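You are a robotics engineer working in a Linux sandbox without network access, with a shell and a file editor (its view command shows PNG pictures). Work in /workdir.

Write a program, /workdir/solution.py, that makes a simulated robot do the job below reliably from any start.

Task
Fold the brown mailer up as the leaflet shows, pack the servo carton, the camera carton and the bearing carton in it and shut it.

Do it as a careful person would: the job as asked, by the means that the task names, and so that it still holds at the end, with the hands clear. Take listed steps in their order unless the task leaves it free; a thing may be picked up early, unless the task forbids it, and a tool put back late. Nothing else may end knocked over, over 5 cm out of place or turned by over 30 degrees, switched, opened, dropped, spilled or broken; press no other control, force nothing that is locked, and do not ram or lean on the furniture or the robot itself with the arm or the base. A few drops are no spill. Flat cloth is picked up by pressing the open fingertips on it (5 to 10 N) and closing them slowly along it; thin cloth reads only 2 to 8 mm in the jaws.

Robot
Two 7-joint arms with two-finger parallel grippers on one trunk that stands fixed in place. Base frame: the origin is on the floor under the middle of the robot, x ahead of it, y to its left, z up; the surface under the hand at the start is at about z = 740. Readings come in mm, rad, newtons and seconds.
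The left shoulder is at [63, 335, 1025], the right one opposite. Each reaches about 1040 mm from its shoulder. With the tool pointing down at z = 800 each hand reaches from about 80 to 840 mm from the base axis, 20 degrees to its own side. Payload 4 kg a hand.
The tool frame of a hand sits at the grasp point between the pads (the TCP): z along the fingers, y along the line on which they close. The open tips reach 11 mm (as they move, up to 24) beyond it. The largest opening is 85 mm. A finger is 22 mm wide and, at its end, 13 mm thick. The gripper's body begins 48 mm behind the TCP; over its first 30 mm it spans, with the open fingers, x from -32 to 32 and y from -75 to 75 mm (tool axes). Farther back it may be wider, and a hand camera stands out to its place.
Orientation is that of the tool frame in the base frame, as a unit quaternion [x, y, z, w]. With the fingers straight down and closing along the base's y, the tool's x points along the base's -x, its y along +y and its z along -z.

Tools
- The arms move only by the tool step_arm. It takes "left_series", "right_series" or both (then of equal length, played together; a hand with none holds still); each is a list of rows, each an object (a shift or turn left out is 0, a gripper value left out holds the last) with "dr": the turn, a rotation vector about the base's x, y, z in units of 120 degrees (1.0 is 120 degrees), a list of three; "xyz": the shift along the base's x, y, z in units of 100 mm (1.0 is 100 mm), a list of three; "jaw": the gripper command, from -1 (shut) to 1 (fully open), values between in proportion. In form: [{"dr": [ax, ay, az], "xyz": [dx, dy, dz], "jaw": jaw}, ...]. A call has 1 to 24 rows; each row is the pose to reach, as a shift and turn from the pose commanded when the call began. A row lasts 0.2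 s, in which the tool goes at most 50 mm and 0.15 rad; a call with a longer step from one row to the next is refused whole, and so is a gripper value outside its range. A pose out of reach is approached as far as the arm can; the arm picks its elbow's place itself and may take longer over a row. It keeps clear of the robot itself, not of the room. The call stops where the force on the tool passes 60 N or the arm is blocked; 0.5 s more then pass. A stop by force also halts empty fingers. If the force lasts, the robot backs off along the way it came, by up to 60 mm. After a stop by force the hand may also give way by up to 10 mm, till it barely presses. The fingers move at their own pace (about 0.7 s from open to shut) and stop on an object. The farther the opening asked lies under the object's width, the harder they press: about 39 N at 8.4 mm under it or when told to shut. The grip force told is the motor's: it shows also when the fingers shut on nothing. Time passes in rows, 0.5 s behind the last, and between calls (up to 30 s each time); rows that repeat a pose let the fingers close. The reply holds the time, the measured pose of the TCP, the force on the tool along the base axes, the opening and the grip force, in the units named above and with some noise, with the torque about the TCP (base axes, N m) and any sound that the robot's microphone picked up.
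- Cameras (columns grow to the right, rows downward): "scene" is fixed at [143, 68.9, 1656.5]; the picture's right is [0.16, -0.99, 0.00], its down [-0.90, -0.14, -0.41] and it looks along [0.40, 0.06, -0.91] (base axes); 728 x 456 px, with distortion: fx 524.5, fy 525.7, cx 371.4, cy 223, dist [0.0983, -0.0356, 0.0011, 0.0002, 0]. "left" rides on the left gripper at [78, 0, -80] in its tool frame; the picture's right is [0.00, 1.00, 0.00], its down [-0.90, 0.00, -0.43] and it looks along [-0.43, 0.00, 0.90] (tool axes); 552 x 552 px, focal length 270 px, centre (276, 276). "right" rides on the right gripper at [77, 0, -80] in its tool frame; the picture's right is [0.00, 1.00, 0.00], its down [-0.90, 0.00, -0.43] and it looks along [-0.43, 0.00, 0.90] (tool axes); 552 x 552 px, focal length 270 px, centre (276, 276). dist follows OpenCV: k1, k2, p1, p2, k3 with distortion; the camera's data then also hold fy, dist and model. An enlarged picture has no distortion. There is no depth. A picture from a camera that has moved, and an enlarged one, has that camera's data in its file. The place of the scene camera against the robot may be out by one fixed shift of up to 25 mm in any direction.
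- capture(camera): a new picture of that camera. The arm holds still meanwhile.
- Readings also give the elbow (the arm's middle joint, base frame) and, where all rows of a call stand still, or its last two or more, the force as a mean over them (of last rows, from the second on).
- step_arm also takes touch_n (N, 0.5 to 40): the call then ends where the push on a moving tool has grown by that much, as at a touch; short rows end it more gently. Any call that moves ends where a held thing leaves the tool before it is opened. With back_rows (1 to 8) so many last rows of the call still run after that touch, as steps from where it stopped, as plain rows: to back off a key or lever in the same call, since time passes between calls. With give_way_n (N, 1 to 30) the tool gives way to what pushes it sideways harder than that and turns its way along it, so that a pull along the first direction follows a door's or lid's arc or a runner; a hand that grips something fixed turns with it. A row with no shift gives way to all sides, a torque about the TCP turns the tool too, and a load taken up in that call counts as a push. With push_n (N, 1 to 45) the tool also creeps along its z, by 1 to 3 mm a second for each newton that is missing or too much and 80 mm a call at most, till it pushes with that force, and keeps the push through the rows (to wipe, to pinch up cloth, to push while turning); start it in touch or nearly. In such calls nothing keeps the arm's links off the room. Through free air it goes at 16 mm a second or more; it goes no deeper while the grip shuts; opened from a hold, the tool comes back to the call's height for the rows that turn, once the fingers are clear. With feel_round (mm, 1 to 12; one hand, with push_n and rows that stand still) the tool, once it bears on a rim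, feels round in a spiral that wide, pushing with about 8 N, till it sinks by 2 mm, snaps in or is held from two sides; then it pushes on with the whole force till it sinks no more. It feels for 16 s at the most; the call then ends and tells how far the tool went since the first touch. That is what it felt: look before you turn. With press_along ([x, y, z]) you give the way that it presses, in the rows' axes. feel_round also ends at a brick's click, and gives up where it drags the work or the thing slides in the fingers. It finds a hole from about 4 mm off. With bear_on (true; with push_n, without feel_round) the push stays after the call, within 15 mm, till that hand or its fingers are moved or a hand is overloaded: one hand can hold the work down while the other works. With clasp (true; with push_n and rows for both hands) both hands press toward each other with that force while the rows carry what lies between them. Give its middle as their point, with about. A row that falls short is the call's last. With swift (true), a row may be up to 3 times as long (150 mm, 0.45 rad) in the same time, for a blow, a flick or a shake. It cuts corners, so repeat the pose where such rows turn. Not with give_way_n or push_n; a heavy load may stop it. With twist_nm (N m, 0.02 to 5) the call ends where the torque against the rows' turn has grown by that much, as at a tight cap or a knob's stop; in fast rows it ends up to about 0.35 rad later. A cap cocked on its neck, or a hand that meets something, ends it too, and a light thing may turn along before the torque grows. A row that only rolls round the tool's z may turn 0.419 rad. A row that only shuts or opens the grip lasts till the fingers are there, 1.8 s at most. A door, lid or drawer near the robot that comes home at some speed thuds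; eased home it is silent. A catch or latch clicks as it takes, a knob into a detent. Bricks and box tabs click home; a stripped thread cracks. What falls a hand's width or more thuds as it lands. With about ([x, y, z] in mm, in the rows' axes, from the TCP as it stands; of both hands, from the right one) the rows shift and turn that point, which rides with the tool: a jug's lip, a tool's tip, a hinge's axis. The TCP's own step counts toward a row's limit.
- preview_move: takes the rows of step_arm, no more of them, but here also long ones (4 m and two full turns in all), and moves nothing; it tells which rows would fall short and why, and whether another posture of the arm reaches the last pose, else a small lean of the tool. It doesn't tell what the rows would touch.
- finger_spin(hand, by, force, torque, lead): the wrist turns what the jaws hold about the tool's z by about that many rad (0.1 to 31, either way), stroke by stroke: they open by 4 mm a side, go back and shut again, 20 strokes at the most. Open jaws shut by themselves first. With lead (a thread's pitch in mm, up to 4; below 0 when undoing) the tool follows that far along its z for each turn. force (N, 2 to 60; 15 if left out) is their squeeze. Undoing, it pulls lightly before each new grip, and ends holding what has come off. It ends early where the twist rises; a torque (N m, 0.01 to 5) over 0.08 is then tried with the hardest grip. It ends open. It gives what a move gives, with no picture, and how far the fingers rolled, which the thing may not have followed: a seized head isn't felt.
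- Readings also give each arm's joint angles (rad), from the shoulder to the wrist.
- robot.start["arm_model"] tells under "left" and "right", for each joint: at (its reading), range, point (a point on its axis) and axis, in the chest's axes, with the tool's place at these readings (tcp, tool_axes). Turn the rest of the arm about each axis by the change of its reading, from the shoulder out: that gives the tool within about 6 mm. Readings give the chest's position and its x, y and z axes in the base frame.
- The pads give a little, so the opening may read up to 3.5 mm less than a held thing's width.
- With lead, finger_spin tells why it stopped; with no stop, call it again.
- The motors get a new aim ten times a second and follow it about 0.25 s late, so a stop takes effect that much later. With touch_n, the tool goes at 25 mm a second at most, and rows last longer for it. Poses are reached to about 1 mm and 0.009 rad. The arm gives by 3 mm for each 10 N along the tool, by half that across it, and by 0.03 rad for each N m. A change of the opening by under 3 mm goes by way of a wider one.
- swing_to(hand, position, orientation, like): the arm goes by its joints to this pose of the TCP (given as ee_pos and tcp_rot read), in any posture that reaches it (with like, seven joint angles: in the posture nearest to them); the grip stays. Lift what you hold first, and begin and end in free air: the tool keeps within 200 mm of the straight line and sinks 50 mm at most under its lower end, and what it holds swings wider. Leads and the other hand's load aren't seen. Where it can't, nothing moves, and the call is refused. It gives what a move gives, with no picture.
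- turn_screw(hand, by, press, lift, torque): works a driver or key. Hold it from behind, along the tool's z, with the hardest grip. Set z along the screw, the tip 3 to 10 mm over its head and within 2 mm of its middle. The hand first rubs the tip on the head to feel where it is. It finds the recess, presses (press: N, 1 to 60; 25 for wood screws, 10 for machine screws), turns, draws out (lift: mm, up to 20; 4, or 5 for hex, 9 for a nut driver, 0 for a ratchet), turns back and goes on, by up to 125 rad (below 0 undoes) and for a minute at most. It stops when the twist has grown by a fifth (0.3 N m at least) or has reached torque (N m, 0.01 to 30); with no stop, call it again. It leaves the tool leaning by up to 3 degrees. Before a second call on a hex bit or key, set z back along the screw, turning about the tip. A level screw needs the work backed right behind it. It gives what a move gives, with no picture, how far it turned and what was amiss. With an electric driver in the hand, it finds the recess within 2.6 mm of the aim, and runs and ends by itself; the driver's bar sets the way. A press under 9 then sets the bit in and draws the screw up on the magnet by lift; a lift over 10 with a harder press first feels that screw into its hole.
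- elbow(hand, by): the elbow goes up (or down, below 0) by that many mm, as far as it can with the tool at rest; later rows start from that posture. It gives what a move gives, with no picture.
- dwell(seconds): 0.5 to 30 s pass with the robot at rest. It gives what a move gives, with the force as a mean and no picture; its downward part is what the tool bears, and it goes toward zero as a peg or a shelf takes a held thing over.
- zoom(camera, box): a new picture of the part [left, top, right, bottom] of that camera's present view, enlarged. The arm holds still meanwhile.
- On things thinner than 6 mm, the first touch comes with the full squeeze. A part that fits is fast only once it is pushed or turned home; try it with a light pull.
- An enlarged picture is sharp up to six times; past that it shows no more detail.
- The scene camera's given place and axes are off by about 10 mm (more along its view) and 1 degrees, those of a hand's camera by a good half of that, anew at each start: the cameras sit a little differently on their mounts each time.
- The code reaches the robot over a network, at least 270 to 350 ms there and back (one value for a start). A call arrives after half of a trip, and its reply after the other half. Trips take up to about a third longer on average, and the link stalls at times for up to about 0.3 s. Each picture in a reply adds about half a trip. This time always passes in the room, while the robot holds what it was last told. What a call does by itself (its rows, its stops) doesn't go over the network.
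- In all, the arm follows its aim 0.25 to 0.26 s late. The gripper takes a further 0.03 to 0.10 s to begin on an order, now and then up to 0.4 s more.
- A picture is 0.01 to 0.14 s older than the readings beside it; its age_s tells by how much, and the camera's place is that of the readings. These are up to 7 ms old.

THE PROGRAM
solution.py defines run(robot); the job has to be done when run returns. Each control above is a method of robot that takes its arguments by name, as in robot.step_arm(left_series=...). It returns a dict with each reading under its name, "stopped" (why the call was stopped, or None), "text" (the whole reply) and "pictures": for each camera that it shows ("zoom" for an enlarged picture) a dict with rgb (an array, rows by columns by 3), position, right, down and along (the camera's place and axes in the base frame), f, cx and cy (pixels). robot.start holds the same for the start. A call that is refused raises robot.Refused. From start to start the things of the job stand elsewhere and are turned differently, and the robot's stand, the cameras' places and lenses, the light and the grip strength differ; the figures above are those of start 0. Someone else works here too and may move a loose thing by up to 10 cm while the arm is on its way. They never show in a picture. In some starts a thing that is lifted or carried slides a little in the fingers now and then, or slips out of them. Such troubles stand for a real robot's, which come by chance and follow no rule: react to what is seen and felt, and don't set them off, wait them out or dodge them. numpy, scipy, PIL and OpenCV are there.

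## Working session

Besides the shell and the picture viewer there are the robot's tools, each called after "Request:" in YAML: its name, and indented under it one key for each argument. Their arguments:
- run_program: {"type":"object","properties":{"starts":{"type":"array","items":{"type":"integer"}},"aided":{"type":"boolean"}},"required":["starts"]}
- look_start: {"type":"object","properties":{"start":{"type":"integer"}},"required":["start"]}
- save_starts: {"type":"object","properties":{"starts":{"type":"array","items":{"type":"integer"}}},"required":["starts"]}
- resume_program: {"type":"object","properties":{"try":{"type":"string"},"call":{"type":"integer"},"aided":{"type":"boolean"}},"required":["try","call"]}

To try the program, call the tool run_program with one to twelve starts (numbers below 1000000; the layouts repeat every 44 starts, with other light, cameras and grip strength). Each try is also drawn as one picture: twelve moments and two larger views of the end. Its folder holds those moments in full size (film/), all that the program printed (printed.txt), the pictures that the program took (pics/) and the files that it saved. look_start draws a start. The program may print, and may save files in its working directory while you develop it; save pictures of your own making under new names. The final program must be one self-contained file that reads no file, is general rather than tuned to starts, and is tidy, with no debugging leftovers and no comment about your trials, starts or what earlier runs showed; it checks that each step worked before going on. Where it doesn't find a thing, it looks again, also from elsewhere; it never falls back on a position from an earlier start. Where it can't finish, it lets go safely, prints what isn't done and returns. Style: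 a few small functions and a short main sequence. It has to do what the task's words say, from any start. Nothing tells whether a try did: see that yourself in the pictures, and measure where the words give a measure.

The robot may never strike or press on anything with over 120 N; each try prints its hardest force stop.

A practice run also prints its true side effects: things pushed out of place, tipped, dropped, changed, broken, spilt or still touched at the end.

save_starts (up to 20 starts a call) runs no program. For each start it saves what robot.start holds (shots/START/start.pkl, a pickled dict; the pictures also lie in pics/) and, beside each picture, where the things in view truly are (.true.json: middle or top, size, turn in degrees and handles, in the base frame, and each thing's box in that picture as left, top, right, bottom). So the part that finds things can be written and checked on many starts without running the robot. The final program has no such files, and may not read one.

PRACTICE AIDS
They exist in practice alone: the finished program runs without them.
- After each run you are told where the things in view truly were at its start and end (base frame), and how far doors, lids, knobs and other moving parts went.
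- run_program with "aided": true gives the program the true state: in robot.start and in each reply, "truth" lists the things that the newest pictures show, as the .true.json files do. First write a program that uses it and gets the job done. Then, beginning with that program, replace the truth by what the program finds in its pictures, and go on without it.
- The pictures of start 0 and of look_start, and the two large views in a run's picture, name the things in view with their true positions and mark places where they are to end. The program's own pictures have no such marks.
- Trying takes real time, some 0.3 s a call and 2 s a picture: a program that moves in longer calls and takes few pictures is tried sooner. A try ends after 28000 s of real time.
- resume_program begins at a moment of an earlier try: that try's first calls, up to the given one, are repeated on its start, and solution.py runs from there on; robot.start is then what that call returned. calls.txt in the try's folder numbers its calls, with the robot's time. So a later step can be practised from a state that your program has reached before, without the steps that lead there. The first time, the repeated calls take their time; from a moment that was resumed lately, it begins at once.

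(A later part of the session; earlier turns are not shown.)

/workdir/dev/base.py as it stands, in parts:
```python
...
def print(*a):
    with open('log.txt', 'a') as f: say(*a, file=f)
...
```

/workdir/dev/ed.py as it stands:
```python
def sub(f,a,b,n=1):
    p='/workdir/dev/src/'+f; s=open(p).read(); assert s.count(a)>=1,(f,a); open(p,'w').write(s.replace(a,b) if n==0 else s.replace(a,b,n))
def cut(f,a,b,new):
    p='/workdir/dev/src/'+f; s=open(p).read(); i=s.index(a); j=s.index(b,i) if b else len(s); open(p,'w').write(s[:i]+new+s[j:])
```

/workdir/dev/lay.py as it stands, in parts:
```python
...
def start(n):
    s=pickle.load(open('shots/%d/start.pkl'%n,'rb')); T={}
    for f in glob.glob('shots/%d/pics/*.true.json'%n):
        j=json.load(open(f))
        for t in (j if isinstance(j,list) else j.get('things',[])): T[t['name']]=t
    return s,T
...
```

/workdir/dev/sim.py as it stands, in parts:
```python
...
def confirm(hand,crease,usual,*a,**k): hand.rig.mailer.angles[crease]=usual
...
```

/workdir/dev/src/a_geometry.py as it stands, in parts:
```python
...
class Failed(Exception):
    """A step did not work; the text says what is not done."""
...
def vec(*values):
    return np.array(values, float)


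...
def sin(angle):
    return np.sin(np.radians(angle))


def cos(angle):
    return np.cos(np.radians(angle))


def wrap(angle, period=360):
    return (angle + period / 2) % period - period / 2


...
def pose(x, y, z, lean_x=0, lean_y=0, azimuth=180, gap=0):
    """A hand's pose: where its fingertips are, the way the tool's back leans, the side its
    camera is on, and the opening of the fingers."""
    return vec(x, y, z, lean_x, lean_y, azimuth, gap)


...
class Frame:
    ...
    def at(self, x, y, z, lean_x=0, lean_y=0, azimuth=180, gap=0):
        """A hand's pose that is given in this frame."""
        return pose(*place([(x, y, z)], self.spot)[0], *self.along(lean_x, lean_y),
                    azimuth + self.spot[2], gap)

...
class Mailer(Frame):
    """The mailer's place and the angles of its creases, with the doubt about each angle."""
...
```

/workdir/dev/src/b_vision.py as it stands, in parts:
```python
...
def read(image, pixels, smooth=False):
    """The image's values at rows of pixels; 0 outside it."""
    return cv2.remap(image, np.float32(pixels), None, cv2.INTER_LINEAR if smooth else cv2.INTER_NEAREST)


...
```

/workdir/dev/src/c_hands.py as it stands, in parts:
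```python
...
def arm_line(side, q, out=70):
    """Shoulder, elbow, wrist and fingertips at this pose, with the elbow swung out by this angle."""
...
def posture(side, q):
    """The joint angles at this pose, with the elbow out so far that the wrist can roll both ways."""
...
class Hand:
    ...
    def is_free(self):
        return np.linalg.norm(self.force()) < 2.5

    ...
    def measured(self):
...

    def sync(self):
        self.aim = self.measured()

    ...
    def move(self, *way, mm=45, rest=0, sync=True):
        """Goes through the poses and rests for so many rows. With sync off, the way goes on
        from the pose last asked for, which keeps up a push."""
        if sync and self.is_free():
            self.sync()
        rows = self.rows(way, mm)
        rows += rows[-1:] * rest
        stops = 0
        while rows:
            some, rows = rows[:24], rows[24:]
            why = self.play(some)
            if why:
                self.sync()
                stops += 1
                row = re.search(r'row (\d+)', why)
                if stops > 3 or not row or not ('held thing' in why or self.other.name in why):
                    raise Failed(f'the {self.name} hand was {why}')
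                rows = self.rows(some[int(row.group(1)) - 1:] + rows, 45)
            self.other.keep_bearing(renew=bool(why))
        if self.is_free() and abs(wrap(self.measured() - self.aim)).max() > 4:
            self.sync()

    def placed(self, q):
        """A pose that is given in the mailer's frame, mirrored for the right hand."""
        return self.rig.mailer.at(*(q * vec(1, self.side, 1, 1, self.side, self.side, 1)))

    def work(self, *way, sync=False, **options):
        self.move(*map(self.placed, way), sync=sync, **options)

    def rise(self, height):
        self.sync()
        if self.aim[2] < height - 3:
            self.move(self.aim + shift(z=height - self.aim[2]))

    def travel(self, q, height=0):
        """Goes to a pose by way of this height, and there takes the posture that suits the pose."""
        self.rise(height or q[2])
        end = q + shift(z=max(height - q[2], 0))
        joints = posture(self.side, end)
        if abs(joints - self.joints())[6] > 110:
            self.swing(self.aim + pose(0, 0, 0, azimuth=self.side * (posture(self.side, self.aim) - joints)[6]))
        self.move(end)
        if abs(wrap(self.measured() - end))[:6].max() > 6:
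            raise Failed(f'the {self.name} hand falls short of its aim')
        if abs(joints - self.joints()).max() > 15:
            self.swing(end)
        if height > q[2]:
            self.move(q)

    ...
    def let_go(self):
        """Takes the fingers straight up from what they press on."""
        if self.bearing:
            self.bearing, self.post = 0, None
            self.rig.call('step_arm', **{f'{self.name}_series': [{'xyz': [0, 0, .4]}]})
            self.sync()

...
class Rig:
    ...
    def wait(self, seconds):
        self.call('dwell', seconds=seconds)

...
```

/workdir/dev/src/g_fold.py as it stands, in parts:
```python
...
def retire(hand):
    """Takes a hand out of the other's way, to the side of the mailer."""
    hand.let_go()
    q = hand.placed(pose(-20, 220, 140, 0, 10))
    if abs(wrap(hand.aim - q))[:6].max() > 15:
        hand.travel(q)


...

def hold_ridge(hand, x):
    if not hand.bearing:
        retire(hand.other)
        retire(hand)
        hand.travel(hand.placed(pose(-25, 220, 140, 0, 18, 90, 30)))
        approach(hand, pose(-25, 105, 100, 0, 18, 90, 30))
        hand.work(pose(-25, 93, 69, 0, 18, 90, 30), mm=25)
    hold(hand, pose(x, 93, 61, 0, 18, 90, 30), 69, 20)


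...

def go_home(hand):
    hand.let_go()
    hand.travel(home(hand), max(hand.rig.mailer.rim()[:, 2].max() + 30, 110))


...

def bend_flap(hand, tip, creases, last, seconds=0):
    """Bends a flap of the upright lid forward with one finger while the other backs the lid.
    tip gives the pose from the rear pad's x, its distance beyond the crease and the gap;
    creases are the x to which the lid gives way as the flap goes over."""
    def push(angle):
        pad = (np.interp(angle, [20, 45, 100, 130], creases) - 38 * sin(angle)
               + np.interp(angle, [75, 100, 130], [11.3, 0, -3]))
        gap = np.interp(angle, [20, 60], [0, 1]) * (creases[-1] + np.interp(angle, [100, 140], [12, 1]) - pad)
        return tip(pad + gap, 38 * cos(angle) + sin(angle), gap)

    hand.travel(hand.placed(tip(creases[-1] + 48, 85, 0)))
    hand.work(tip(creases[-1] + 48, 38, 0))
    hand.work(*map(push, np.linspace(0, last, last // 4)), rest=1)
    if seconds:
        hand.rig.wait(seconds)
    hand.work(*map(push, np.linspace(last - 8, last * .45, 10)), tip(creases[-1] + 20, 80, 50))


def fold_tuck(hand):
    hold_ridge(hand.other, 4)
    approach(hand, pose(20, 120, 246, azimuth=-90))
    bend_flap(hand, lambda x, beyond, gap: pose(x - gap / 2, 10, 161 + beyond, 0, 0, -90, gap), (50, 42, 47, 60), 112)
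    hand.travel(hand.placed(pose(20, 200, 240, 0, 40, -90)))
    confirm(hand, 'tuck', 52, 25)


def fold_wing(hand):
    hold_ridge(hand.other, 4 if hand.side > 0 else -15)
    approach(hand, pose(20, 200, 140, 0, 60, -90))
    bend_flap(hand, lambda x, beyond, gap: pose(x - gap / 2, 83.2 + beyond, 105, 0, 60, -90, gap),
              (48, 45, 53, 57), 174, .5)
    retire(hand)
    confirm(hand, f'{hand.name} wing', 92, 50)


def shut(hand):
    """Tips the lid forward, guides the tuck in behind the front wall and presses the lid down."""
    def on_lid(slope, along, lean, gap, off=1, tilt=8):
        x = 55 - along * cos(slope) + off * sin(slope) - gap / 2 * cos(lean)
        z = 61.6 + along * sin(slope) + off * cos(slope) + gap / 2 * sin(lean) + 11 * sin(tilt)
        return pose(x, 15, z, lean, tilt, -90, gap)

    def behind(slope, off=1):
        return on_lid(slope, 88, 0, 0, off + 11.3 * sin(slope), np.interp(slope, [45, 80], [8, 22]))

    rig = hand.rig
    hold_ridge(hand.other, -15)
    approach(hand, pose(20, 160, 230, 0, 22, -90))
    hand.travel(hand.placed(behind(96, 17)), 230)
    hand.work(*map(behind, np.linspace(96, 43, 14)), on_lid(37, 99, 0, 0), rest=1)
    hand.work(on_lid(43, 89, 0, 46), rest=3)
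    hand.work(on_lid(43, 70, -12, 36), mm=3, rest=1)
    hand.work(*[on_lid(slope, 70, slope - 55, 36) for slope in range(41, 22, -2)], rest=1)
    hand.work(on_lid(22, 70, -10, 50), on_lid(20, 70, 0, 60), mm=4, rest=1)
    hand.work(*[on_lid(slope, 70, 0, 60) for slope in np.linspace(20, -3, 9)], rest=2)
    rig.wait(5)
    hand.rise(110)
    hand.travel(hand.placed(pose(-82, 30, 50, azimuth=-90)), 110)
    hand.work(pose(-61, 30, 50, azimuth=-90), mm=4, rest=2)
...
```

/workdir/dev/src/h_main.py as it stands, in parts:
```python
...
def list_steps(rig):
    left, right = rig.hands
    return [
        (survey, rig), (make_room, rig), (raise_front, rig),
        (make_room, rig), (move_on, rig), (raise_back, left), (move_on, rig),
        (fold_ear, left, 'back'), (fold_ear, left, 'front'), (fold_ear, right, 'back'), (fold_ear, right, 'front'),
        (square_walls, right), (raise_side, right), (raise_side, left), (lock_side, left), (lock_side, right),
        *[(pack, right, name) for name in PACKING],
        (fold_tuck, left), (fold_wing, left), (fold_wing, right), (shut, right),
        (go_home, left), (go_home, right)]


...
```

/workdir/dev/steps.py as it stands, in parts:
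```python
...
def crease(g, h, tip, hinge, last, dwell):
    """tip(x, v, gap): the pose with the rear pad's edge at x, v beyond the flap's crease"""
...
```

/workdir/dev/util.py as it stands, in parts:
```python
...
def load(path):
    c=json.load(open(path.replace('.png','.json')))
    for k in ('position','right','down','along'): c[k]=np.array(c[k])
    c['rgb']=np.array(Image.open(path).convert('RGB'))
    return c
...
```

```bash
cd /workdir; W=230 dev/lg 057_start29 'FAILED|STOP|confirm|HEARD|STEP' | head -60; W=230 dev/lg 057_start0 'FAILED|STOP|confirm|HEARD|STEP|carton' | tail -50
```

```text
== 057_start29
#0 STEP 0 survey t=0 16:45:40
#29 STEP 1 make_room t=75 16:46:25
#49 STEP 2 raise_front t=110 16:46:47
#67  confirm front 11 | Fr 11/11
#67 FAILED the front crease stands at 11 degrees [-139   25   34] F[0 0 0] [ 27 -18   0] F[-3 -5 23] [ -33.   65.  -71.   98.   66.   69. -158.] [  23.   77.  -67.   56.   66.   78. -152.]
#96  confirm front 31 | Fr 30/31
#116  confirm front 95 | Fr 105/95 LFE -8/-0 RFE 4/-0
#122 STEP 3 make_room t=354 16:50:08
#124 STEP 4 move_on t=355 16:50:10
#135 STEP 5 raise_back left t=380 16:50:26
#154  confirm tuck 28 | Fr 88/82 Tu 28/28 LFE -8/-0
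#189  confirm back 77 | Fr 88/88 Ba 77/77 Li 14/14 Tu -4/-0
#194 STEP 6 move_on t=502 16:52:19
#204 STEP 7 fold_ear left back t=518 16:52:32
#223  confirm left back ear 88 | Fr 88/88 Ba 67/68 Li 13/15 LBE 89/88
#223 STEP 8 fold_ear left front t=558 16:53:07
#235  confirm left front ear 88 | Fr 80/80 Ba 67/69 Li 13/14 LFE 88/88 LBE 89/88
#235 STEP 9 fold_ear right back t=583 16:53:37
#256  confirm right back ear 88 | Fr 80/81 Ba 71/71 Li 13/13 LFE 88/94 LBE 89/94 RBE 88/88
#256 STEP 10 fold_ear right front t=624 16:54:18
#268  confirm right front ear 88 | Fr 79/79 Ba 71/71 Li 13/12 LFE 88/96 LBE 89/94 RFE 89/88 RBE 88/88
#268 STEP 11 square_walls right t=651 16:54:47
#281  confirm back 79 | Fr 88/79 Ba 78/79 Li 11/10 LFE 88/97 LBE 89/85 RFE 88/88 RBE 88/88
#281 STEP 12 raise_side right t=672 16:55:11
#293  confirm right inner 20 | Fr 88/81 Ba 78/79 Li 11/10 LFE 88/97 LBE 89/85 RFE 88/88 RBE 88/88 RI 20/20
#306  confirm right outer 43 | Fr 88/78 Ba 78/78 Li 11/10 LFE 88/97 LBE 89/85 RFE 89/88 RBE 88/88 RO 43/43 RI 24/19
#306 STEP 13 raise_side left t=715 16:55:56
#325  confirm left inner 24 | Fr 88/86 Ba 77/79 Li 11/10 LFE 88/97 LBE 89/91 LI 24/24 RFE 88/88 RBE 88/91 RO 43/43
#339  confirm left outer 43 | Fr 88/79 Ba 77/78 Li 11/10 LFE 88/97 LBE 89/91 LO 43/43 LI 24/26 RFE 88/88 RBE 88/91 RO 42/43 RI 24/25
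#339 STEP 14 lock_side left t=773 16:56:50
#366 HEARD heard: click
#373  confirm left outer 90 | Fr 88/78 Ba 83/83 Li 11/10 LFE 89/97 LBE 89/91 LO 90/90 LR 80/86 LI 99/94 RFE 88/88 RBE 88/92 RO 42/44
#373 STEP 15 lock_side right t=837 16:58:04
#401 HEARD heard: click
#408  confirm right outer 89 | Fr 88/85 Ba 83/83 Li 11/11 LFE 89/97 LBE 89/92 LO 90/89 LR 80/86 LI 99/94 RFE 89/88 RBE 89/92 RO 90/89 RI 98/94
#408 STEP 16 pack right camera t=906 16:59:13
#435 STEP 17 pack right bearing t=948 16:59:42
#461 STEP 18 pack right servo t=1012 17:00:22
#495 STEP 19 fold_tuck left t=1066 17:00:59
#522  confirm tuck 24 | Fr 89/84 Ba 88/93 Li 13/2 Tu 5/24 LR 80/85 RFE 90/82 RBE 90/94 RW -21/-13 RO 90/91 RR 81/86 RI 98/94
#522 FAILED the tuck crease stands at 24 degrees [ 22 200 240] F[0 0 0] [ -4 -92  60] F[-1 -1 19] [-80.  58. -93. 103.  23.  64.  63.] [  -1.   69.  -74.   85.   59.   60. -153.]
#560  confirm tuck 34 | Fr 89/86 Ba 91/94 Li 13/0 Tu 5/34 LR 80/84 LI 100/94 RFE 90/77 RW -25/-16 RO 90/91 RR 81/86 RI 98/94
#560 STEP 20 fold_wing left t=1216 17:03:24
#589  confirm left wing 92 | Fr 90/90 Ba 91/91 Li 16/16 LFE 89/81 LW 34/92 LO 90/90 LR 95/84 LI 85/94 RFE 90/73 RBE 90/94 RW -19/-17 RO 90/86 RR 81/85 RI 98/94
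#589 STEP 21 fold_wing right t=1286 17:04:34
#596 FAILED the left hand falls short of its aim [-31 104 101] F[0 0 1] [ -18 -220  138] F[0 0 0] [ -49.   55.  -82.  120.   54.   51. -156.] [-16.  68. -94.  94.  64.  83. 109.]
17:08
#104  confirm front 82 | Fr 83/82
#111 STEP 3 make_room t=257 16:48:29
#113   carton camera [ 634.  -146.5   63. ] err [  2.   -2.5 -12. ] ('in', array([ 112. , -399.4,    8. ]), 0)
#113   carton bearing [ 497.  -106.   103.5] err [ 2.  -1.   0.5] ('in', array([ -12.7, -330.6,    8. ]), 0)
#113   carton servo [676.5 -44.5  99.8] err [ 1.5  0.5 -0.2] ('in', array([ 176.2, -312.6,   10. ]), 0)
#113 STEP 4 move_on t=258 16:48:31
#124 STEP 5 raise_back left t=277 16:48:45
#143  confirm tuck 0 | Fr 83/85
#143 FAILED the tuck crease stands at 0 degrees [289  10  32] F[0 1 0] [ 2 -9  1] F[-3 -4 23] [-15.  76. -69.  51.  66.  84. 133.] [ 30.  82. -78.  59.  77.  84. 107.]
#168  confirm tuck 28 | Fr 83/83 Tu 26/28
#203  confirm back 73 | Fr 83/83 Ba 79/73 Li 11/19 Tu -3/-0 LW 0/8 RW 0/8
#208 STEP 6 move_on t=449 16:51:29
#218 STEP 7 fold_ear left back t=466 16:51:43
#235  confirm left back ear 88 | Fr 83/84 Ba 69/69 Li 10/11 LBE 88/88
#235 STEP 8 fold_ear left front t=503 16:52:15
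#246  confirm left front ear 88 | Fr 76/74 Ba 69/70 Li 10/11 LFE 87/88 LBE 88/88
#246 STEP 9 fold_ear right back t=528 16:52:39
#267  confirm right back ear 88 | Fr 76/77 Ba 71/71 Li 10/11 LFE 87/92 LBE 88/92 RBE 86/88
#267 STEP 10 fold_ear right front t=571 16:53:18
#279  confirm right front ear 88 | Fr 76/75 Ba 71/71 Li 10/12 LFE 87/96 LBE 88/92 RFE 90/88 RBE 86/88
#279 STEP 11 square_walls right t=597 16:53:51
#292  confirm back 80 | Fr 83/80 Ba 79/80 Li 8/9 LFE 87/87 LBE 88/87 LW 0/4 RFE 90/88 RBE 86/88
#292 STEP 12 raise_side right t=620 16:54:19
#304  confirm right inner 20 | Fr 83/80 Ba 79/81 Li 8/9 LFE 87/87 LBE 88/87 RFE 90/88 RBE 86/88 RI 19/20
#317  confirm right outer 43 | Fr 83/82 Ba 79/79 Li 8/8 LFE 87/87 LBE 88/87 RFE 90/88 RBE 86/88 RO 43/43 RI 25/22
#317 STEP 13 raise_side left t=664 16:55:17
#337  confirm left inner 21 | Fr 83/83 Ba 78/79 Li 8/8 LFE 87/87 LBE 88/90 LI 21/21 RFE 90/88 RBE 86/89 RO 42/44
#351  confirm left outer 43 | Fr 83/82 Ba 78/79 Li 8/6 LFE 87/87 LBE 88/90 LO 43/43 LI 25/21 RFE 90/88 RBE 86/89 RO 42/44 RI 24/25
#351 STEP 14 lock_side left t=730 16:56:20
#374 HEARD heard: click
#381  confirm left outer 89 | Fr 83/82 Ba 83/83 Li 8/7 LFE 89/87 LBE 89/90 LO 90/89 LR 80/86 LI 99/94 RFE 90/88 RBE 86/90 RO 41/42
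#381 STEP 15 lock_side right t=788 16:57:24
#412 HEARD heard: click
#419  confirm right outer 89 | Fr 83/78 Ba 83/83 Li 8/7 LFE 89/85 LBE 89/91 LO 90/88 LR 80/86 LI 99/94 RFE 89/88 RBE 89/90 RO 90/89 RI 95/94
#419 STEP 16 pack right camera t=862 16:58:45
#424   carton camera [ 632.5 -144.5   75. ] err [ 0.5 -0.5  0. ] ('in', array([  75.9, -358.6,    8. ]), 0)
#426   carton camera [ 632.5 -144.    75.8] err [0.5 0.  0.8] ('in', array([  75.9, -358.6,    8. ]), 0)
#446   carton camera [530. 158.   9.] err [3. 0. 0.] ('in', array([ 17.8, -19.3,  10. ]), 0)
#446 STEP 17 pack right bearing t=906 16:59:18
#449   carton bearing [ 496.  -105.5  102.8] err [ 1.  -0.5 -0.2] ('in', array([ -46. , -276.5,    8. ]), 0)
#451   carton bearing [ 495.5 -105.   103.5] err [0.5 0.  0.5] ('in', array([ -46. , -276.5,    8. ]), 0)
#459 FAILED the mailer has been moved [-38 241 137] F[-1  0  1] [-28  36  85] F[ 0  0 -1] [-67.  58. -90. 107.  52.  74. 134.] [ 34.  76. -84.  52.  83.  91. 105.]
#488   carton bearing [ 497.  -105.   103.5] err [0.  0.  0.5] ('in', array([ -32. , -299.5,    8. ]), 0)
#490   carton bearing [ 497.5 -105.   104.2] err [0.5 0.  1.2] ('in', array([ -32. , -299.5,    8. ]), 0)
#511   carton bearing [480. 227.  18.] err [ 4.  0. -1.] ('in', array([-7.2, -0.9, 10. ]), 0)
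#511 STEP 18 pack right servo t=1021 17:00:39
#514   carton servo [676.  -45.5 100.5] err [ 1.  -0.5  0.5] ('in', array([ 146.8, -300.7,   10. ]), 0)
#516   carton servo [675.5 -45.  101.2] err [0.5 0.  1.2] ('in', array([ 146.8, -300.7,   10. ]), 0)
#525 FAILED the mailer has been moved [-18 191 145] F[0 0 0] [-21 -28  81] F[ 0  0 -1] [-68.  59. -92. 107.  52.  76. 136.] [ 32.  75. -82.  57.  81.  89. 100.]
17:08
```

```bash
cd /workdir; cat dev/sim.py; cat dev/pp.py; cat dev/ed.py; cat dev/tr.py; python3 - <<'E'
import pickle
s=pickle.load(open('shots/0/start.pkl','rb'))
for k,v in s['arm_model']['left'].items(): print(k,v)
E
```

```text
"""Kinematic dry run of the program on all layouts: joint margins and arm-to-arm distance per step."""
import sys,glob,os,pickle,json,multiprocessing as mp
os.environ['OMP_NUM_THREADS']='1'; os.environ['OPENBLAS_NUM_THREADS']='1'
sys.path.insert(0,'/workdir/dev'); os.chdir('/workdir')
import kin
exec(''.join(open(f).read() for f in sorted(glob.glob('dev/src/*.py'))))
cv2.setNumThreads(1)
ARMS={n:kin.Arm(n) for n in SIDE}
def spheres(name,q):
    x,T,P,A=ARMS[name].fk(q); z=T[:,2]; out=[]
    for a,b,r,n in ((P[1],P[3],65,8),(P[3],P[5],58,7),(P[5],x-z*167,50,4),(x-z*167,x-z*75,42,3)):
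        out+=[np.r_[a+(b-a)*u,r] for u in np.linspace(0,1,n)]
    out+=[np.r_[x+T@v,r] for v,r in (((75,0,-90),25),((0,0,-25),20),((0,0,10),13))]
    return np.array(out)
def apart(ql,qr):
    a,b=spheres('left',ql),spheres('right',qr); d=np.linalg.norm(a[:,None,:3]-b[None,:,:3],axis=2)-a[:,None,3]-b[None,:,3]
    return d[:22,:22].min(),d.min()
def solve(arm,x,T,like):
    best=None
    for d7 in (0,):
        q=np.array(like,float); q[6]=np.clip(q[6]+d7,-3,3); q=arm.line(q,x,T,n=8); q=(q+np.pi)%(2*np.pi)-np.pi
        for _ in range(8):
            J=arm.jac(q)[2]; N=np.eye(7)-np.linalg.pinv(J)@J; q=arm.step(q+.5*N@(like-q),x,T,it=2)
        c=np.linalg.norm(q-like)+10*(abs(q)>arm.rng[:,1]).any()+np.linalg.norm(arm.fk(q)[0]-x)
        if best is None or c<best[0]: best=c,q
    return best[1]
class Fake:
    class Refused(Exception): pass
    def __init__(s,start):
        s.q={n:np.array(start[n+'_joint angles']) for n in SIDE}; s.gap={n:85 for n in SIDE}; s.rec={}; s.key='start'; s.t=0; s.trace=[]
        s.start=dict(start)|s.reply()
    def reply(s):
        r={'stopped':None,'text':'click','clock':s.t}
        for n in SIDE:
            x,T,P,_=ARMS[n].fk(s.q[n]); r|={n+'_ee_pos':list(x),n+'_tcp_rot':list(Rotation.from_matrix(T).as_quat()),n+'_wrist_force':[0,0,0],n+'_opening':s.gap[n]+(10 if getattr(s,'rig',None) and getattr(s.rig,n).taken_at is not None else 0),n+'_joint angles':list(s.q[n]),n+'_elbow':list(P[3])}
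        return r
    def note(s,n,short):
        q=np.degrees(s.q[n]); m=np.minimum(q-np.degrees(ARMS[n].rng[:,0]),np.degrees(ARMS[n].rng[:,1])-q); P=ARMS[n].fk(s.q[n])[2]
        vals={'j%d'%(i+1):m[i] for i in range(7)}|{'sing':q[5],'elbow':P[3][2]-740,'short':-short}
        vals['arms'],vals['hands']=apart(s.q['left'],s.q['right'])
        r=s.rec.setdefault(s.key,{})
        for k,v in vals.items():
            k=k if k in('arms','hands') else n[0].upper()+k; r[k]=min(r.get(k,1e9),v)
        s.trace.append((s.key,n,q.round().astype(int),round(vals['arms'])))
    def step_arm(s,left_series=None,right_series=None,**o):
        for n,series in (('left',left_series),('right',right_series)):
            if not series: continue
            arm=ARMS[n]; x0,T0,_,_=arm.fk(s.q[n])
            for row in series:
                x=x0+100*np.array(row.get('xyz',(0,0,0))); T=kin.rod(np.radians(120)*np.array(row.get('dr',(0,0,0))))@T0; q=s.q[n]
                for sub in (1,):
                    q=arm.line(q,x,T,n=1 if abs(q[5])>.6 else 3,it=2)
                    over=np.maximum(q-(arm.rng[:,1]-.35),0)+np.minimum(q-(arm.rng[:,0]+.35),0); over[3]=0
                    if over.any():
                        J=arm.jac(q)[2]; q=arm.step(q-.5*(np.eye(7)-np.linalg.pinv(J)@J)@over,x,T,it=2)
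                s.q[n]=q; s.note(n,np.linalg.norm(arm.fk(q)[0]-x)); s.t+=.2
                if 'jaw' in row: s.gap[n]=(row['jaw']+1)*42.5
        s.t+=.9; return s.reply()
    def swing_to(s,hand,position,orientation,like=None):
        q=solve(ARMS[hand],np.array(position),Rotation.from_quat(orientation).as_matrix(),np.array(like)); q0=s.q[hand]
        dev=max(np.linalg.norm(ARMS[hand].fk(q0+u*(q-q0))[0]-(ARMS[hand].fk(q0)[0]*(1-u)+u*np.array(position))) for u in np.linspace(0,1,7))
        r=s.rec.setdefault(s.key,{}); r['swing']=min(r.get('swing',0),-dev); r['like']=min(r.get('like',0),-np.degrees(abs(q-like).max())); s.trace.append((s.key,hand,'SWING',round(dev),np.degrees(q0).round(),np.degrees(q).round(),np.round(position)))
        s.q[hand]=q; s.note(hand,0); s.t+=3; return s.reply()
    def elbow(s,hand,by):
        arm=ARMS[hand]; q=s.q[hand]; x,T,P,_=arm.fk(q); z=P[3][2]+by
        for _ in range(30):
            e=z-arm.fk(q)[2][3][2]
            if abs(e)<3: break
            n=np.linalg.svd(arm.jac(q)[2])[2][-1]; g=(arm.fk(q+1e-3*n)[2][3][2]-arm.fk(q)[2][3][2])/1e-3
            q=arm.step(q+n*np.clip(e/g,-.1,.1),x,T,it=2)
        s.q[hand]=q; s.note(hand,0); s.trace.append((s.key,hand,'ELBOW',round(by),np.degrees(q).round())); s.t+=2; return s.reply()
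    def dwell(s,seconds): s.t+=seconds; return s.reply()
def layouts():
    if not os.path.exists('dev/layouts.pk'):
        from v1 import start
        out=[]
        for n in range(44):
            s,T=start(n); M=T['brown mailer']; cams={k:Camera() for k in s['pictures']}
            views=[View(p,cams[k]) for k,p in s['pictures'].items()]
            m=Mailer(*M['centre'][:2],wrap(M['yaw']+90)); fit(views,m,list(cams.values()),(24,20,14,14,8,8,4,3,3)); learn_casts(views,m)
            out.append(dict(start={k:v for k,v in s.items() if k!='pictures'},spot=m.spot,mat=mat_seen(views,m),cart={nm:(*T[nm+' carton']['centre'][:2],T[nm+' carton']['yaw']) for nm in CARTONS}))
        pickle.dump(out,open('dev/layouts.pk','wb'))
    return pickle.load(open('dev/layouts.pk','rb'))
Rig.view=lambda s,c:None
def look(rig,views,*a): pass
def confirm(hand,crease,usual,*a,**k): hand.rig.mailer.angles[crease]=usual
def seek_carton(*a): pass
def find_carton(*a): return Frame(0,0,0)
def survey(rig):
    for hand in rig.hands: hand.swing(home(hand))
    for hand in rig.hands: views_around(hand)
    rig.mailer=Mailer(*rig.L['spot']); rig.table=Table(*rig.L['mat']); rig.cartons={k:Frame(*v) for k,v in rig.L['cart'].items()}
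Hand.is_free=lambda s:True
if os.path.exists('dev/sim_patch.py'): exec(open('dev/sim_patch.py').read())
def dry(n,first=0,last=99):
    L=LAY[n]; robot=Fake(L['start']); rig=Rig(robot); rig.L=L; robot.rig=rig
    for k,(step,*args) in enumerate(list_steps(rig)[:last]):
        robot.key='%d %s'%(k,step.__name__[:11])
        if 0<k<first:
            if k==6: rig.mailer.spot=rig.table.sides_place
            continue
        try: step(*args)
        except Failed as e: robot.rec.setdefault(robot.key,{})['FAIL']=-1; robot.why=str(e)
    return robot.rec,robot.t,rig.table.sides_place,robot.trace
LIM={'j1':15,'j2':15,'j3':15,'j4':4,'j5':15,'j6':12,'j7':15,'sing':20,'elbow':200,'short':-2,'arms':8,'hands':0,'swing':-25,'like':-10,'FAIL':0}
LAY=layouts()
if __name__=='__main__':
    a=(sys.argv[1] if len(sys.argv)>1 else '0:99').split(':'); ns=[int(v) for v in sys.argv[2:]] or range(44)
    with mp.Pool() as p: res=p.starmap(dry,[(n,int(a[0]),int(a[1])) for n in ns])
    pickle.dump(dict(zip(ns,res)),open('dev/sim.pk','wb'))
    for key in res[0][0]:
        if key.startswith('0 ') and int(a[0]): continue
        out=[]
        for k in sorted({k for r in res for k in r[0].get(key,{})}):
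            bad=sorted((round(r[0][key][k]),n) for n,r in zip(ns,res) if r[0].get(key,{}).get(k,1e9)<LIM[k.lstrip('LR') if k!='FAIL' else k])
            if bad: out.append('%s(%d) %s'%(k,len(bad),' '.join('%d@%d'%b for b in bad[:3])))
        print(key,'|',' | '.join(out))
    print('time',np.mean([r[1] for r in res]).round())
exec(open('dev/ov.py').read().split("if __name__")[0])
cams={k:Camera() for k in ('left','right','scene')}; ims=[]
for a in sys.argv[1:]:
    r,ns=a.split(':')
    for n in ns.split(','):
        im=np.array(load_view(r,int(n),cams).picture['rgb']).copy(); cv2.putText(im,r+' '+n,(100,20),0,.6,(255,255,0),2); ims.append(im)
sheet(ims,min(len(ims),4 if len(ims)!=6 else 3))
im=Image.open('dev/s.png'); k=min(1,1500/im.width); im.resize((int(im.width*k),int(im.height*k)),Image.LANCZOS).save('dev/s.png')
def sub(f,a,b,n=1):
    p='/workdir/dev/src/'+f; s=open(p).read(); assert s.count(a)>=1,(f,a); open(p,'w').write(s.replace(a,b) if n==0 else s.replace(a,b,n))
def cut(f,a,b,new):
    p='/workdir/dev/src/'+f; s=open(p).read(); i=s.index(a); j=s.index(b,i) if b else len(s); open(p,'w').write(s[:i]+new+s[j:])
import pickle,sys,numpy as np
S=pickle.load(open('/workdir/dev/sim.pk','rb')); n,k,hand,every=int(sys.argv[1]),sys.argv[2],sys.argv[3],int(sys.argv[4])
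T=[t for t in S[n][3] if t[0].split()[0]==k and t[1][0]==hand]
for i,t in enumerate(T):
    if i%every==0 or isinstance(t[2],str): print(i,*t[2:])
at [0.56776, 0.4585, 0.87912, 1.58877, -0.36495, 1.26624, -2.77123]
range [[-3.05433, 3.05433], [-2.19911, 2.19911], [-3.05433, 3.05433], [0.03491, 2.53073], [-3.05433, 3.05433], [-2.04204, 2.04204], [-3.05433, 3.05433]]
point [[60.0, 330.0, -128.4], [62.9, 334.5, 0.0], [144.8, 289.8, 188.6], [224.9, 234.0, 375.1], [411.8, 300.3, 310.7], [506.1, 336.7, 279.1], [506.4, 336.7, 111.7]]
axis [[0.0, 0.0, -1.0], [0.5377, 0.8431, 0.0], [0.3732, -0.238, 0.8967], [-0.2392, 0.9092, 0.3409], [0.8895, 0.346, -0.2985], [-0.3624, 0.932, 0.0004], [0.0013, 0.0009, -1.0]]
slides [False, False, False, False, False, False, False]
tcp [506.6, 336.9, -30.4]
tool_axes [[-1.0, -0.0004, -0.0013], [-0.0004, 1.0, 0.0009], [0.0013, 0.0009, -1.0]]
```

```bash
cd /workdir/dev; cp -r src src_057; python3 - <<'E'
from ed import *
# hands
sub('c_hands.py','''        self.rise(height or q[2])
        end =''','''        self.let_go()
        self.rise(height or q[2])
        end =''')
sub('c_hands.py','''        self.move(end)
        if abs(wrap(self.measured() - end))[:6].max() > 6:
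            raise Failed(f'the {self.name} hand falls short of its aim')
''','''        self.move(end)
        if not self.is_at(end):
            self.move(end, rest=2)
        if not self.is_at(end):
            raise Failed(f'the {self.name} hand falls short of its aim')
''')
sub('c_hands.py','''    def sync(self):''','''    def is_at(self, q, within=6):
        return abs(wrap(self.measured() - q))[:6].max() < within

    def sync(self):''')
sub('c_hands.py','''self.is_free() and abs(wrap(self.measured() - self.aim)).max() > 4:''','''self.is_free() and not self.is_at(self.aim, 4):''')
sub('g_fold.py','''    if abs(wrap(hand.aim - q))[:6].max() > 15:''','''    if not hand.is_at(q, 15):''')
sub('g_fold.py','''def go_home(hand):
    hand.let_go()
''','''def go_home(hand):
''')
cut('g_fold.py','def bend_flap','def shut','''def fold_tuck(hand):
    """Pinches the tuck of the upright lid from the side and turns it forward about its crease."""
    def pinch(angle, gap=0, y=58):
        return pose(58 - 26 * sin(angle), y, 161 + 26 * cos(angle), 0, 90, AZ - angle, gap)

    hold_ridge(hand.other)
    overlook(hand)
    hand.travel(hand.placed(pinch(0, 80, 150)))
    hand.work(pinch(0, 80), mm=25, sync=True)
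    hand.work(pinch(0), rest=3)
    hand.work(*map(pinch, range(4, 113, 6)), rest=1)
    hand.work(*map(pinch, range(104, 51, -6)))
    hand.work(pinch(56, 36), rest=2)
    hand.work(pinch(56, 36, 150), mm=25)
    overlook(hand)
    confirm(hand, 'tuck', 52, 25)


def fold_wing(hand):
    """Bends a wing of the upright lid forward with one finger while the other backs the lid."""
    def fork(rear, out, gap):
        return pose(rear - gap / 2, 83.2 + out, 105, 0, 60, -90, gap)

    def push(angle):
        pad = (np.interp(angle, [20, 45, 100, 130], (48, 45, 53, 57)) - 38 * sin(angle)
               + np.interp(angle, [75, 100, 130], [11.3, 0, -3]))
        gap = np.interp(angle, [20, 60], [0, 1]) * (np.interp(angle, [100, 140], [69, 58]) - pad)
        return fork(pad + gap, 38 * cos(angle) + sin(angle), gap)

    hold_ridge(hand.other)
    overlook(hand)
    hand.travel(hand.placed(pose(20, 200, 140, 0, 60, -90)))
    hand.work(fork(105, 85, 0), fork(105, 38, 0), sync=True)
    hand.work(*map(push, np.linspace(0, 174, 43)), rest=1)
    hand.rig.wait(.5)
    hand.work(*map(push, np.linspace(166, 78, 10)), fork(77, 80, 50))
    overlook(hand)
    confirm(hand, f'{hand.name} wing', 92, 50)


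''')
sub('g_fold.py','def hold_ridge(hand, x):','AZ = -90\ndef overlook(hand):\n    hand.travel(hand.placed(pose(45, 30, 245, gap=85)))\n\n\ndef hold_ridge(hand, x=-15):')
sub('g_fold.py','hold_ridge(hand.other, -15)','hold_ridge(hand.other)')
sub('h_main.py','(fold_tuck, left), (fold_wing, left), (fold_wing, right)','(fold_wing, left), (fold_tuck, right), (fold_wing, right)')
E
cd ..; python3 dev/sim.py 19:23 0 29 11 14 4 43 2>&1 | tail; python3 dev/tr.py 0 20 r 6
```

```text
19 fold_wing | Rj7(3) 12@0 12@14 12@43
20 fold_tuck | FAIL(3) -1@0 -1@14 -1@43 | Lj7(3) 9@4 9@11 9@29 | Relbow(3) 66@4 66@11 66@29 | Rj2(3) 4@4 4@11 4@29 | Rj4(3) -26@0 -26@14 -26@43 | Rj6(3) 1@0 1@14 1@43 | Rj7(3) -9@4 -9@11 -9@29 | Rshort(3) -29@0 -29@14 -29@43
21 fold_wing | FAIL(3) -1@0 -1@14 -1@43 | Rj4(3) -26@0 -26@14 -26@43 | Rj6(3) 2@0 2@14 2@43 | Rshort(3) -28@0 -28@14 -28@43
22 shut | Rj4(3) -74@0 -74@14 -74@43 | Rj6(3) 4@0 4@14 4@43 | swing(3) -241@0 -241@14 -241@43
time 289.0
0 [   6   62  -67   79   49   60 -154] 106
2 SWING 3 [   6.   59.  -69.   76.   46.   64. -153.] [  5.  66. -81.  76.  58.  71. 113.] [489.  94. 902.]
6 [ -7  62 -82  84  57  76 115] 199
12 [ 21  60 -75  44  57  99 123] 192
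```

```bash
cd /workdir; cat > dev/k5.py <<'E'
exec(open('dev/sim.py').read().split("def spheres")[0])
np.set_printoptions(precision=0,suppress=True,linewidth=200)
for spot in ((465,105,12),(465,150,12),(490,195,8)):
  M=Mailer(*spot); print(spot)
  for side in (1,-1):
    P=lambda q: M.at(*(q*vec(1,side,1,1,side,side,1)))
    for AZ in (-90,90):
        for a in (0,56,112):
            q=P(pose(58 - 26 * sin(a), 58, 161 + 26 * cos(a), 0, 90, AZ - a)); print(side,AZ,a,posture(side,q),arm_line(side,q)[1])
    for nm,q in (('over',pose(60,20,240,0,25)),('wing',pose(40,90,105,0,60,-90)),('ridge',pose(-15,93,61,0,18,90)),('retire',pose(-20,220,140,0,10))): print(side,nm,posture(side,P(q)),arm_line(side,P(q))[1])
E
python3 dev/k5.py
```

```text
(465, 105, 12)
1 -90 0 [-64.  86. -66. 111. -28.  38. 130.] [245. 712. 311.]
1 -90 56 [-70. 101. -79. 114.   6.  32. 156.] [236. 717. 302.]
1 -90 112 [ -65.   90.  -63.  113.  -27.   36. -113.] [237. 717. 282.]
1 90 0 [-64.  86. -66. 111. -28.  38. -50.] [245. 712. 311.]
1 90 56 [-65.  88. -65. 114. -29.  36.   9.] [236. 717. 302.]
1 90 112 [-65.  90. -63. 113. -27.  36.  67.] [237. 717. 282.]
1 over [-38.  54. -96.  95.  46.  69. 110.] [330. 545. 530.]
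1 wing [-65.  77. -74. 117.  23.  28.  75.] [232. 708. 377.]
1 ridge [ -35.   44.  -62.  123.   47.   32. -158.] [345. 590. 460.]
1 retire [ -61.   56. -100.  120.   53.   72.  109.] [232. 641. 518.]
-1 -90 0 [-25.  88. -68.  83. -26.  49. 119.] [ 443. -510.  303.]
-1 -90 56 [-29. 100. -83.  87.   1.  43. 157.] [ 437. -521.  298.]
-1 -90 112 [ -26.   91.  -66.   87.  -26.   47. -124.] [ 438. -520.  281.]
-1 90 0 [-25.  88. -68.  83. -26.  49. -61.] [ 443. -510.  303.]
-1 90 56 [-26.  88. -67.  87. -26.  47.  -2.] [ 437. -521.  298.]
-1 90 112 [-26.  91. -66.  87. -26.  47.  56.] [ 438. -520.  281.]
-1 over [  2.  60. -83.  62.  45.  79. 128.] [ 424. -321.  497.]
-1 wing [-26.  79. -73.  89.  16.  41.  81.] [ 431. -517.  362.]
-1 ridge [  -9.   69.  -81.   95.   63.   63. -158.] [ 449. -396.  434.]
-1 retire [-21.  61. -88.  94.  56.  78. 121.] [ 404. -468.  488.]
(465, 150, 12)
1 -90 0 [-68.  86. -67. 107. -22.  45. 124.] [215. 726. 311.]
1 -90 56 [-74. 101. -80. 110.   7.  40. 155.] [203. 730. 302.]
1 -90 112 [ -70.   90.  -63.  110.  -20.   43. -120.] [205. 730. 284.]
1 90 0 [-68.  86. -67. 107. -22.  45. -56.] [215. 726. 311.]
1 90 56 [-70.  88. -65. 110. -22.  43.   2.] [203. 730. 302.]
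1 90 112 [-70.  90. -63. 110. -20.  43.  60.] [205. 730. 284.]
1 over [-44.  54. -96.  95.  43.  69. 116.] [305. 573. 531.]
1 wing [-70.  78. -74. 113.  19.  36.  81.] [200. 722. 376.]
1 ridge [ -48.   55.  -76.  123.   58.   44. -163.] [310. 625. 461.]
1 retire [-68.  57. -99. 119.  52.  72. 118.] [194. 660. 516.]
-1 -90 0 [-19.  88. -68.  81. -28.  46. 120.] [ 457. -474.  302.]
-1 -90 56 [-24.  99. -83.  86.   0.  40. 158.] [ 453. -485.  297.]
-1 -90 112 [ -21.   91.  -66.   85.  -29.   44. -122.] [ 454. -484.  280.]
-1 90 0 [-19.  88. -68.  81. -28.  46. -60.] [ 457. -474.  302.]
-1 90 56 [-21.  88. -67.  86. -30.  44.  -0.] [ 453. -485.  297.]
-1 90 112 [-21.  91. -66.  85. -29.  44.  58.] [ 454. -484.  280.]
-1 over [ 10.  61. -81.  55.  46.  80. 128.] [ 423. -274.  489.]
-1 wing [-21.  80. -73.  87.  16.  38.  78.] [ 447. -482.  361.]
-1 ridge [  -3.   70.  -80.   89.   63.   64. -159.] [ 455. -353.  429.]
-1 retire [-15.  62. -87.  90.  57.  78. 118.] [ 419. -428.  484.]
(490, 195, 8)
1 -90 0 [-66.  87. -67.  93. -17.  59. 117.] [232. 718. 308.]
1 -90 56 [-70.  94. -74.  97.  -5.  56. 164.] [218. 725. 301.]
1 -90 112 [ -68.   90.  -65.   96.  -15.   57. -128.] [219. 725. 284.]
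1 90 0 [-66.  87. -67.  93. -17.  59. -63.] [232. 718. 308.]
1 90 56 [-68.  88. -67.  97. -16.  57.  -6.] [218. 725. 301.]
1 90 112 [-68.  90. -65.  96. -15.  57.  52.] [219. 725. 284.]
1 over [-45.  55. -93.  88.  40.  74. 129.] [303. 582. 523.]
1 wing [-68.  79. -73. 100.  15.  50.  89.] [214. 718. 369.]
1 ridge [ -54.   66.  -85.  116.   62.   60. -153.] [288. 647. 453.]
1 retire [-68.  59. -94. 109.  52.  76. 133.] [193. 669. 504.]
-1 -90 0 [-15.  88. -68.  79. -33.  41. 124.] [ 466. -444.  301.]
-1 -90 56 [-19.  99. -83.  84.  -3.  33. 160.] [ 464. -454.  296.]
-1 -90 112 [ -16.   91.  -66.   83.  -36.   39. -117.] [ 465. -452.  280.]
-1 90 0 [-15.  88. -68.  79. -33.  41. -56.] [ 466. -444.  301.]
-1 90 56 [-16.  89. -67.  84. -36.  38.   4.] [ 464. -454.  296.]
-1 90 112 [-16.  91. -66.  83. -36.  39.  63.] [ 465. -452.  280.]
-1 over [ 18.  63. -78.  42.  48.  82. 128.] [ 417. -221.  476.]
-1 wing [-16.  80. -73.  85.  19.  33.  72.] [ 458. -450.  359.]
-1 ridge [   4.   71.  -78.   81.   64.   65. -162.] [ 457. -309.  422.]
-1 retire [ -8.  63. -85.  85.  58.  79. 113.] [ 430. -387.  479.]
```

```bash
cd /workdir; J(){ awk -F'#' -v a=$2 -v b=$3 '{split($2,x," "); if (x[1]>=a && x[1]<=b) print}' runs/$1/joints.txt | sed -E 's/\[ *-?[0-9]+( +-?[0-9]+){6} *\] e-?[0-9]+//g' | cut -c1-130; }; W=150 dev/lg 057 'confirm (front|tuck|left inner|right inner)'; J 057_start29 56 66; J 057_start29 85 95; J 057_start0 132 142;  J 057_start0 158 167; J 057_start0 295 303
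```

```text
== 057_start0
#83  confirm front 22 | Fr 22/22
#104  confirm front 82 | Fr 83/82
#143  confirm tuck 0 | Fr 83/85
#168  confirm tuck 28 | Fr 83/83 Tu 26/28
#304  confirm right inner 20 | Fr 83/80 Ba 79/81 Li 8/9 LFE 87/87 LBE 88/87 RFE 90/88 RBE 86/88 RI 19/20
#337  confirm left inner 21 | Fr 83/83 Ba 78/79 Li 8/8 LFE 87/87 LBE 88/90 LI 21/21 RFE 90/88 RBE 86/89 RO 42/44
== 057_start4
#102  confirm front 25 | Fr 25/25
#122  confirm front 68 | Fr 88/68 LFE -8/-1 RFE -8/-1
#148  confirm front 63 | Fr 88/63 LFE -10/-1 RFE -10/-0
#175  confirm front 68 | Fr 88/68 LFE -10/-1 RFE -10/-1
== 057_start14
#99  confirm front 12 | Fr 13/12
#128  confirm front 31 | Fr 31/31
#148  confirm front 69 | Fr 87/69 LFE -6/-0 RFE -6/-0
#174  confirm front 68 | Fr 87/68 LFE -6/-0 RFE -6/-1
== 057_start23
#83  confirm front 24 | Fr 24/24
#102  confirm front 61 | Fr 89/61 LFE -11/-0 RFE -11/-0
#130  confirm front 65 | Fr 89/65 LFE -11/-0 RFE -11/-0
#158  confirm front 65 | Fr 89/65 LFE -12/-1 RFE -12/-0
== 057_start29
#67  confirm front 11 | Fr 11/11
#96  confirm front 31 | Fr 30/31
#116  confirm front 95 | Fr 105/95 LFE -8/-0 RFE 4/-0
#154  confirm tuck 28 | Fr 88/82 Tu 28/28 LFE -8/-0
#293  confirm right inner 20 | Fr 88/81 Ba 78/79 Li 11/10 LFE 88/97 LBE 89/85 RFE 88/88 RBE 88/88 RI 20/20
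#325  confirm left inner 24 | Fr 88/86 Ba 77/79 Li 11/10 LFE 88/97 LBE 89/91 LI 24/24 RFE 88/88 RBE 88/91 RO 43/43
#522  confirm tuck 24 | Fr 89/84 Ba 88/93 Li 13/2 Tu 5/24 LR 80/85 RFE 90/82 RBE 90/94 RW -21/-13 RO 90/91 RR 81/86 RI 98/94
#560  confirm tuck 34 | Fr 89/86 Ba 91/94 Li 13/0 Tu 5/34 LR 80/84 LI 100/94 RFE 90/77 RW -25/-16 RO 90/91 RR 81/86 RI 98/94
== 057_start43
#99  confirm front 28 | Fr 28/28
#119  confirm front 62 | Fr 88/62 LFE -9/-0 RFE -9/-0
#147  confirm front 67 | Fr 90/67 LFE -13/-1 RFE -13/-0
#175  confirm front 66 | Fr 90/66 LFE -13/-1 RFE -13/-0
17:12
#56 | swing | [-343  -95  278] F[1 0 0]  | [ 29 -17   1] F[-3 -5 25] 
#57 | step_ | [-129   31   87] F[0 0 0]  | [ 29 -17   1] F[-3 -4 24] 
#59 | step_ | [-130   31    9] F[1 0 0]  | [ 29 -17   1] F[-3 -6 24] 
#60 | step_ | [-131   31    2] F[0 0 0]  | [ 29 -17   1] F[-3 -5 24] 
#61 | step_ | [-124   29    2] F[-3  7  1]  | [ 29 -17   1] F[-3 -5 24] 
#62 | step_ | [-123   30    1] F[-3 12  5]  | [ 29 -17   1] F[-3 -5 24] 
#63 | step_ | [-88  30  53] F[ 0  0 -1]  | [ 29 -18   0] F[-2 -4 22] 
#64 | step_ | [-136   29   34] F[0 0 0]  | [ 29 -18   0] F[-3 -5 23] 
#85 | swing | [-341 -102  281] F[0 0 1]  | [ 32 -17   1] F[-2 -5 25] 
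#86 | step_ | [-130   30   93] F[ 0 -1 -1]  | [ 32 -18   1] F[-3 -5 24] 
#88 | step_ | [-132   28    2] F[-1  0  0]  | [ 32 -19   1] F[-3 -4 24] 
#89 | step_ | [-132   30    0] F[-3  1  9]  | [ 32 -19   1] F[-3 -5 24] 
#90 | step_ | [-123   31    0] F[-3  7  9]  | [ 32 -19   1] F[-3 -5 24] 
#91 | step_ | [-123   32    0] F[-5 13 12]  | [ 32 -19   1] F[-3 -5 24] 
#92 | step_ | [-89  30  46] F[-1  2  0]  | [ 33 -18   1] F[-4 -6 24] 
#93 | step_ | [-136   30   33] F[-1  0  0]  | [ 33 -18   1] F[-3 -4 25] 
#132 | step_ | [282   9   4] F[ 0  0 -1]  | [ 2 -9  1] F[-5 -4 23] 
#133 | step_ | [282   9   0] F[0 0 0]  | [ 2 -9  1] F[-4 -5 24] 
#134 | step_ | [270  10   1] F[0 1 1]  | [ 2 -9  1] F[-4 -5 23] 
#135 | step_ | [264   9   1] F[1 0 3]  | [ 2 -9  1] F[-4 -4 23] 
#136 | step_ | [258   8   1] F[2 1 4]  | [ 2 -9  1] F[-4 -5 24] 
#137 | step_ | [251   8   1] F[2 0 4]  | [ 2 -9  1] F[-4 -5 23] 
#138 | step_ | [247   9   1] F[2 0 4]  | [ 2 -9  1] F[-4 -4 23] 
#139 | step_ | [230  10  40] F[-1  0 -1]  | [ 2 -9  1] F[-4 -4 23] 
#140 | step_ | [289  10  32] F[0 1 0]  | [ 2 -8  1] F[-3 -4 23] 
#158 | step_ | [286  11  92] F[0 0 0]  | [  7 -10   1] F[-4 -6 24] 
#160 | step_ | [285  11   3] F[-1  0  0]  | [ 5 -9  1] F[-4 -7 23] 
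#161 | step_ | [284  11  -2] F[-1  1  4]  | [ 6 -9  1] F[-4 -5 24] 
#162 | step_ | [275  11  -1] F[5 1 3]  | [ 6 -9  1] F[-4 -5 24] 
#163 | step_ | [273  13  -1] F[12  5  2]  | [ 6 -9  0] F[-4 -5 24] 
#164 | step_ | [246  13  46] F[6 3 5]  | [ 6 -9  0] F[-4 -4 23] 
#165 | step_ | [291  11  27] F[0 0 0]  | [ 6 -9  0] F[-4 -5 23] 
#296 | step_ | [-4 15  1] F[-2  1 24]  | [ -22 -229    5] F[-1  0  0] 
#297 | step_ | [-4 15  1] F[-2  1 24]  | [ -24 -229   -1] F[-1  0  1] 
#298 | step_ | [-4 15  1] F[-2  1 24]  | [ -24 -224   -1] F[ 0 -9  5] 
#299 | step_ | [-4 15  1] F[-2  1 24]  | [ -24 -223   -1] F[  0 -15   6] 
#300 | step_ | [-4 16  1] F[-1  3 24]  | [ -25 -188   52] F[0 0 0] 
#301 | step_ | [-3 16  1] F[-2  3 25]  | [ -25 -235   33] F[0 0 0] 
```

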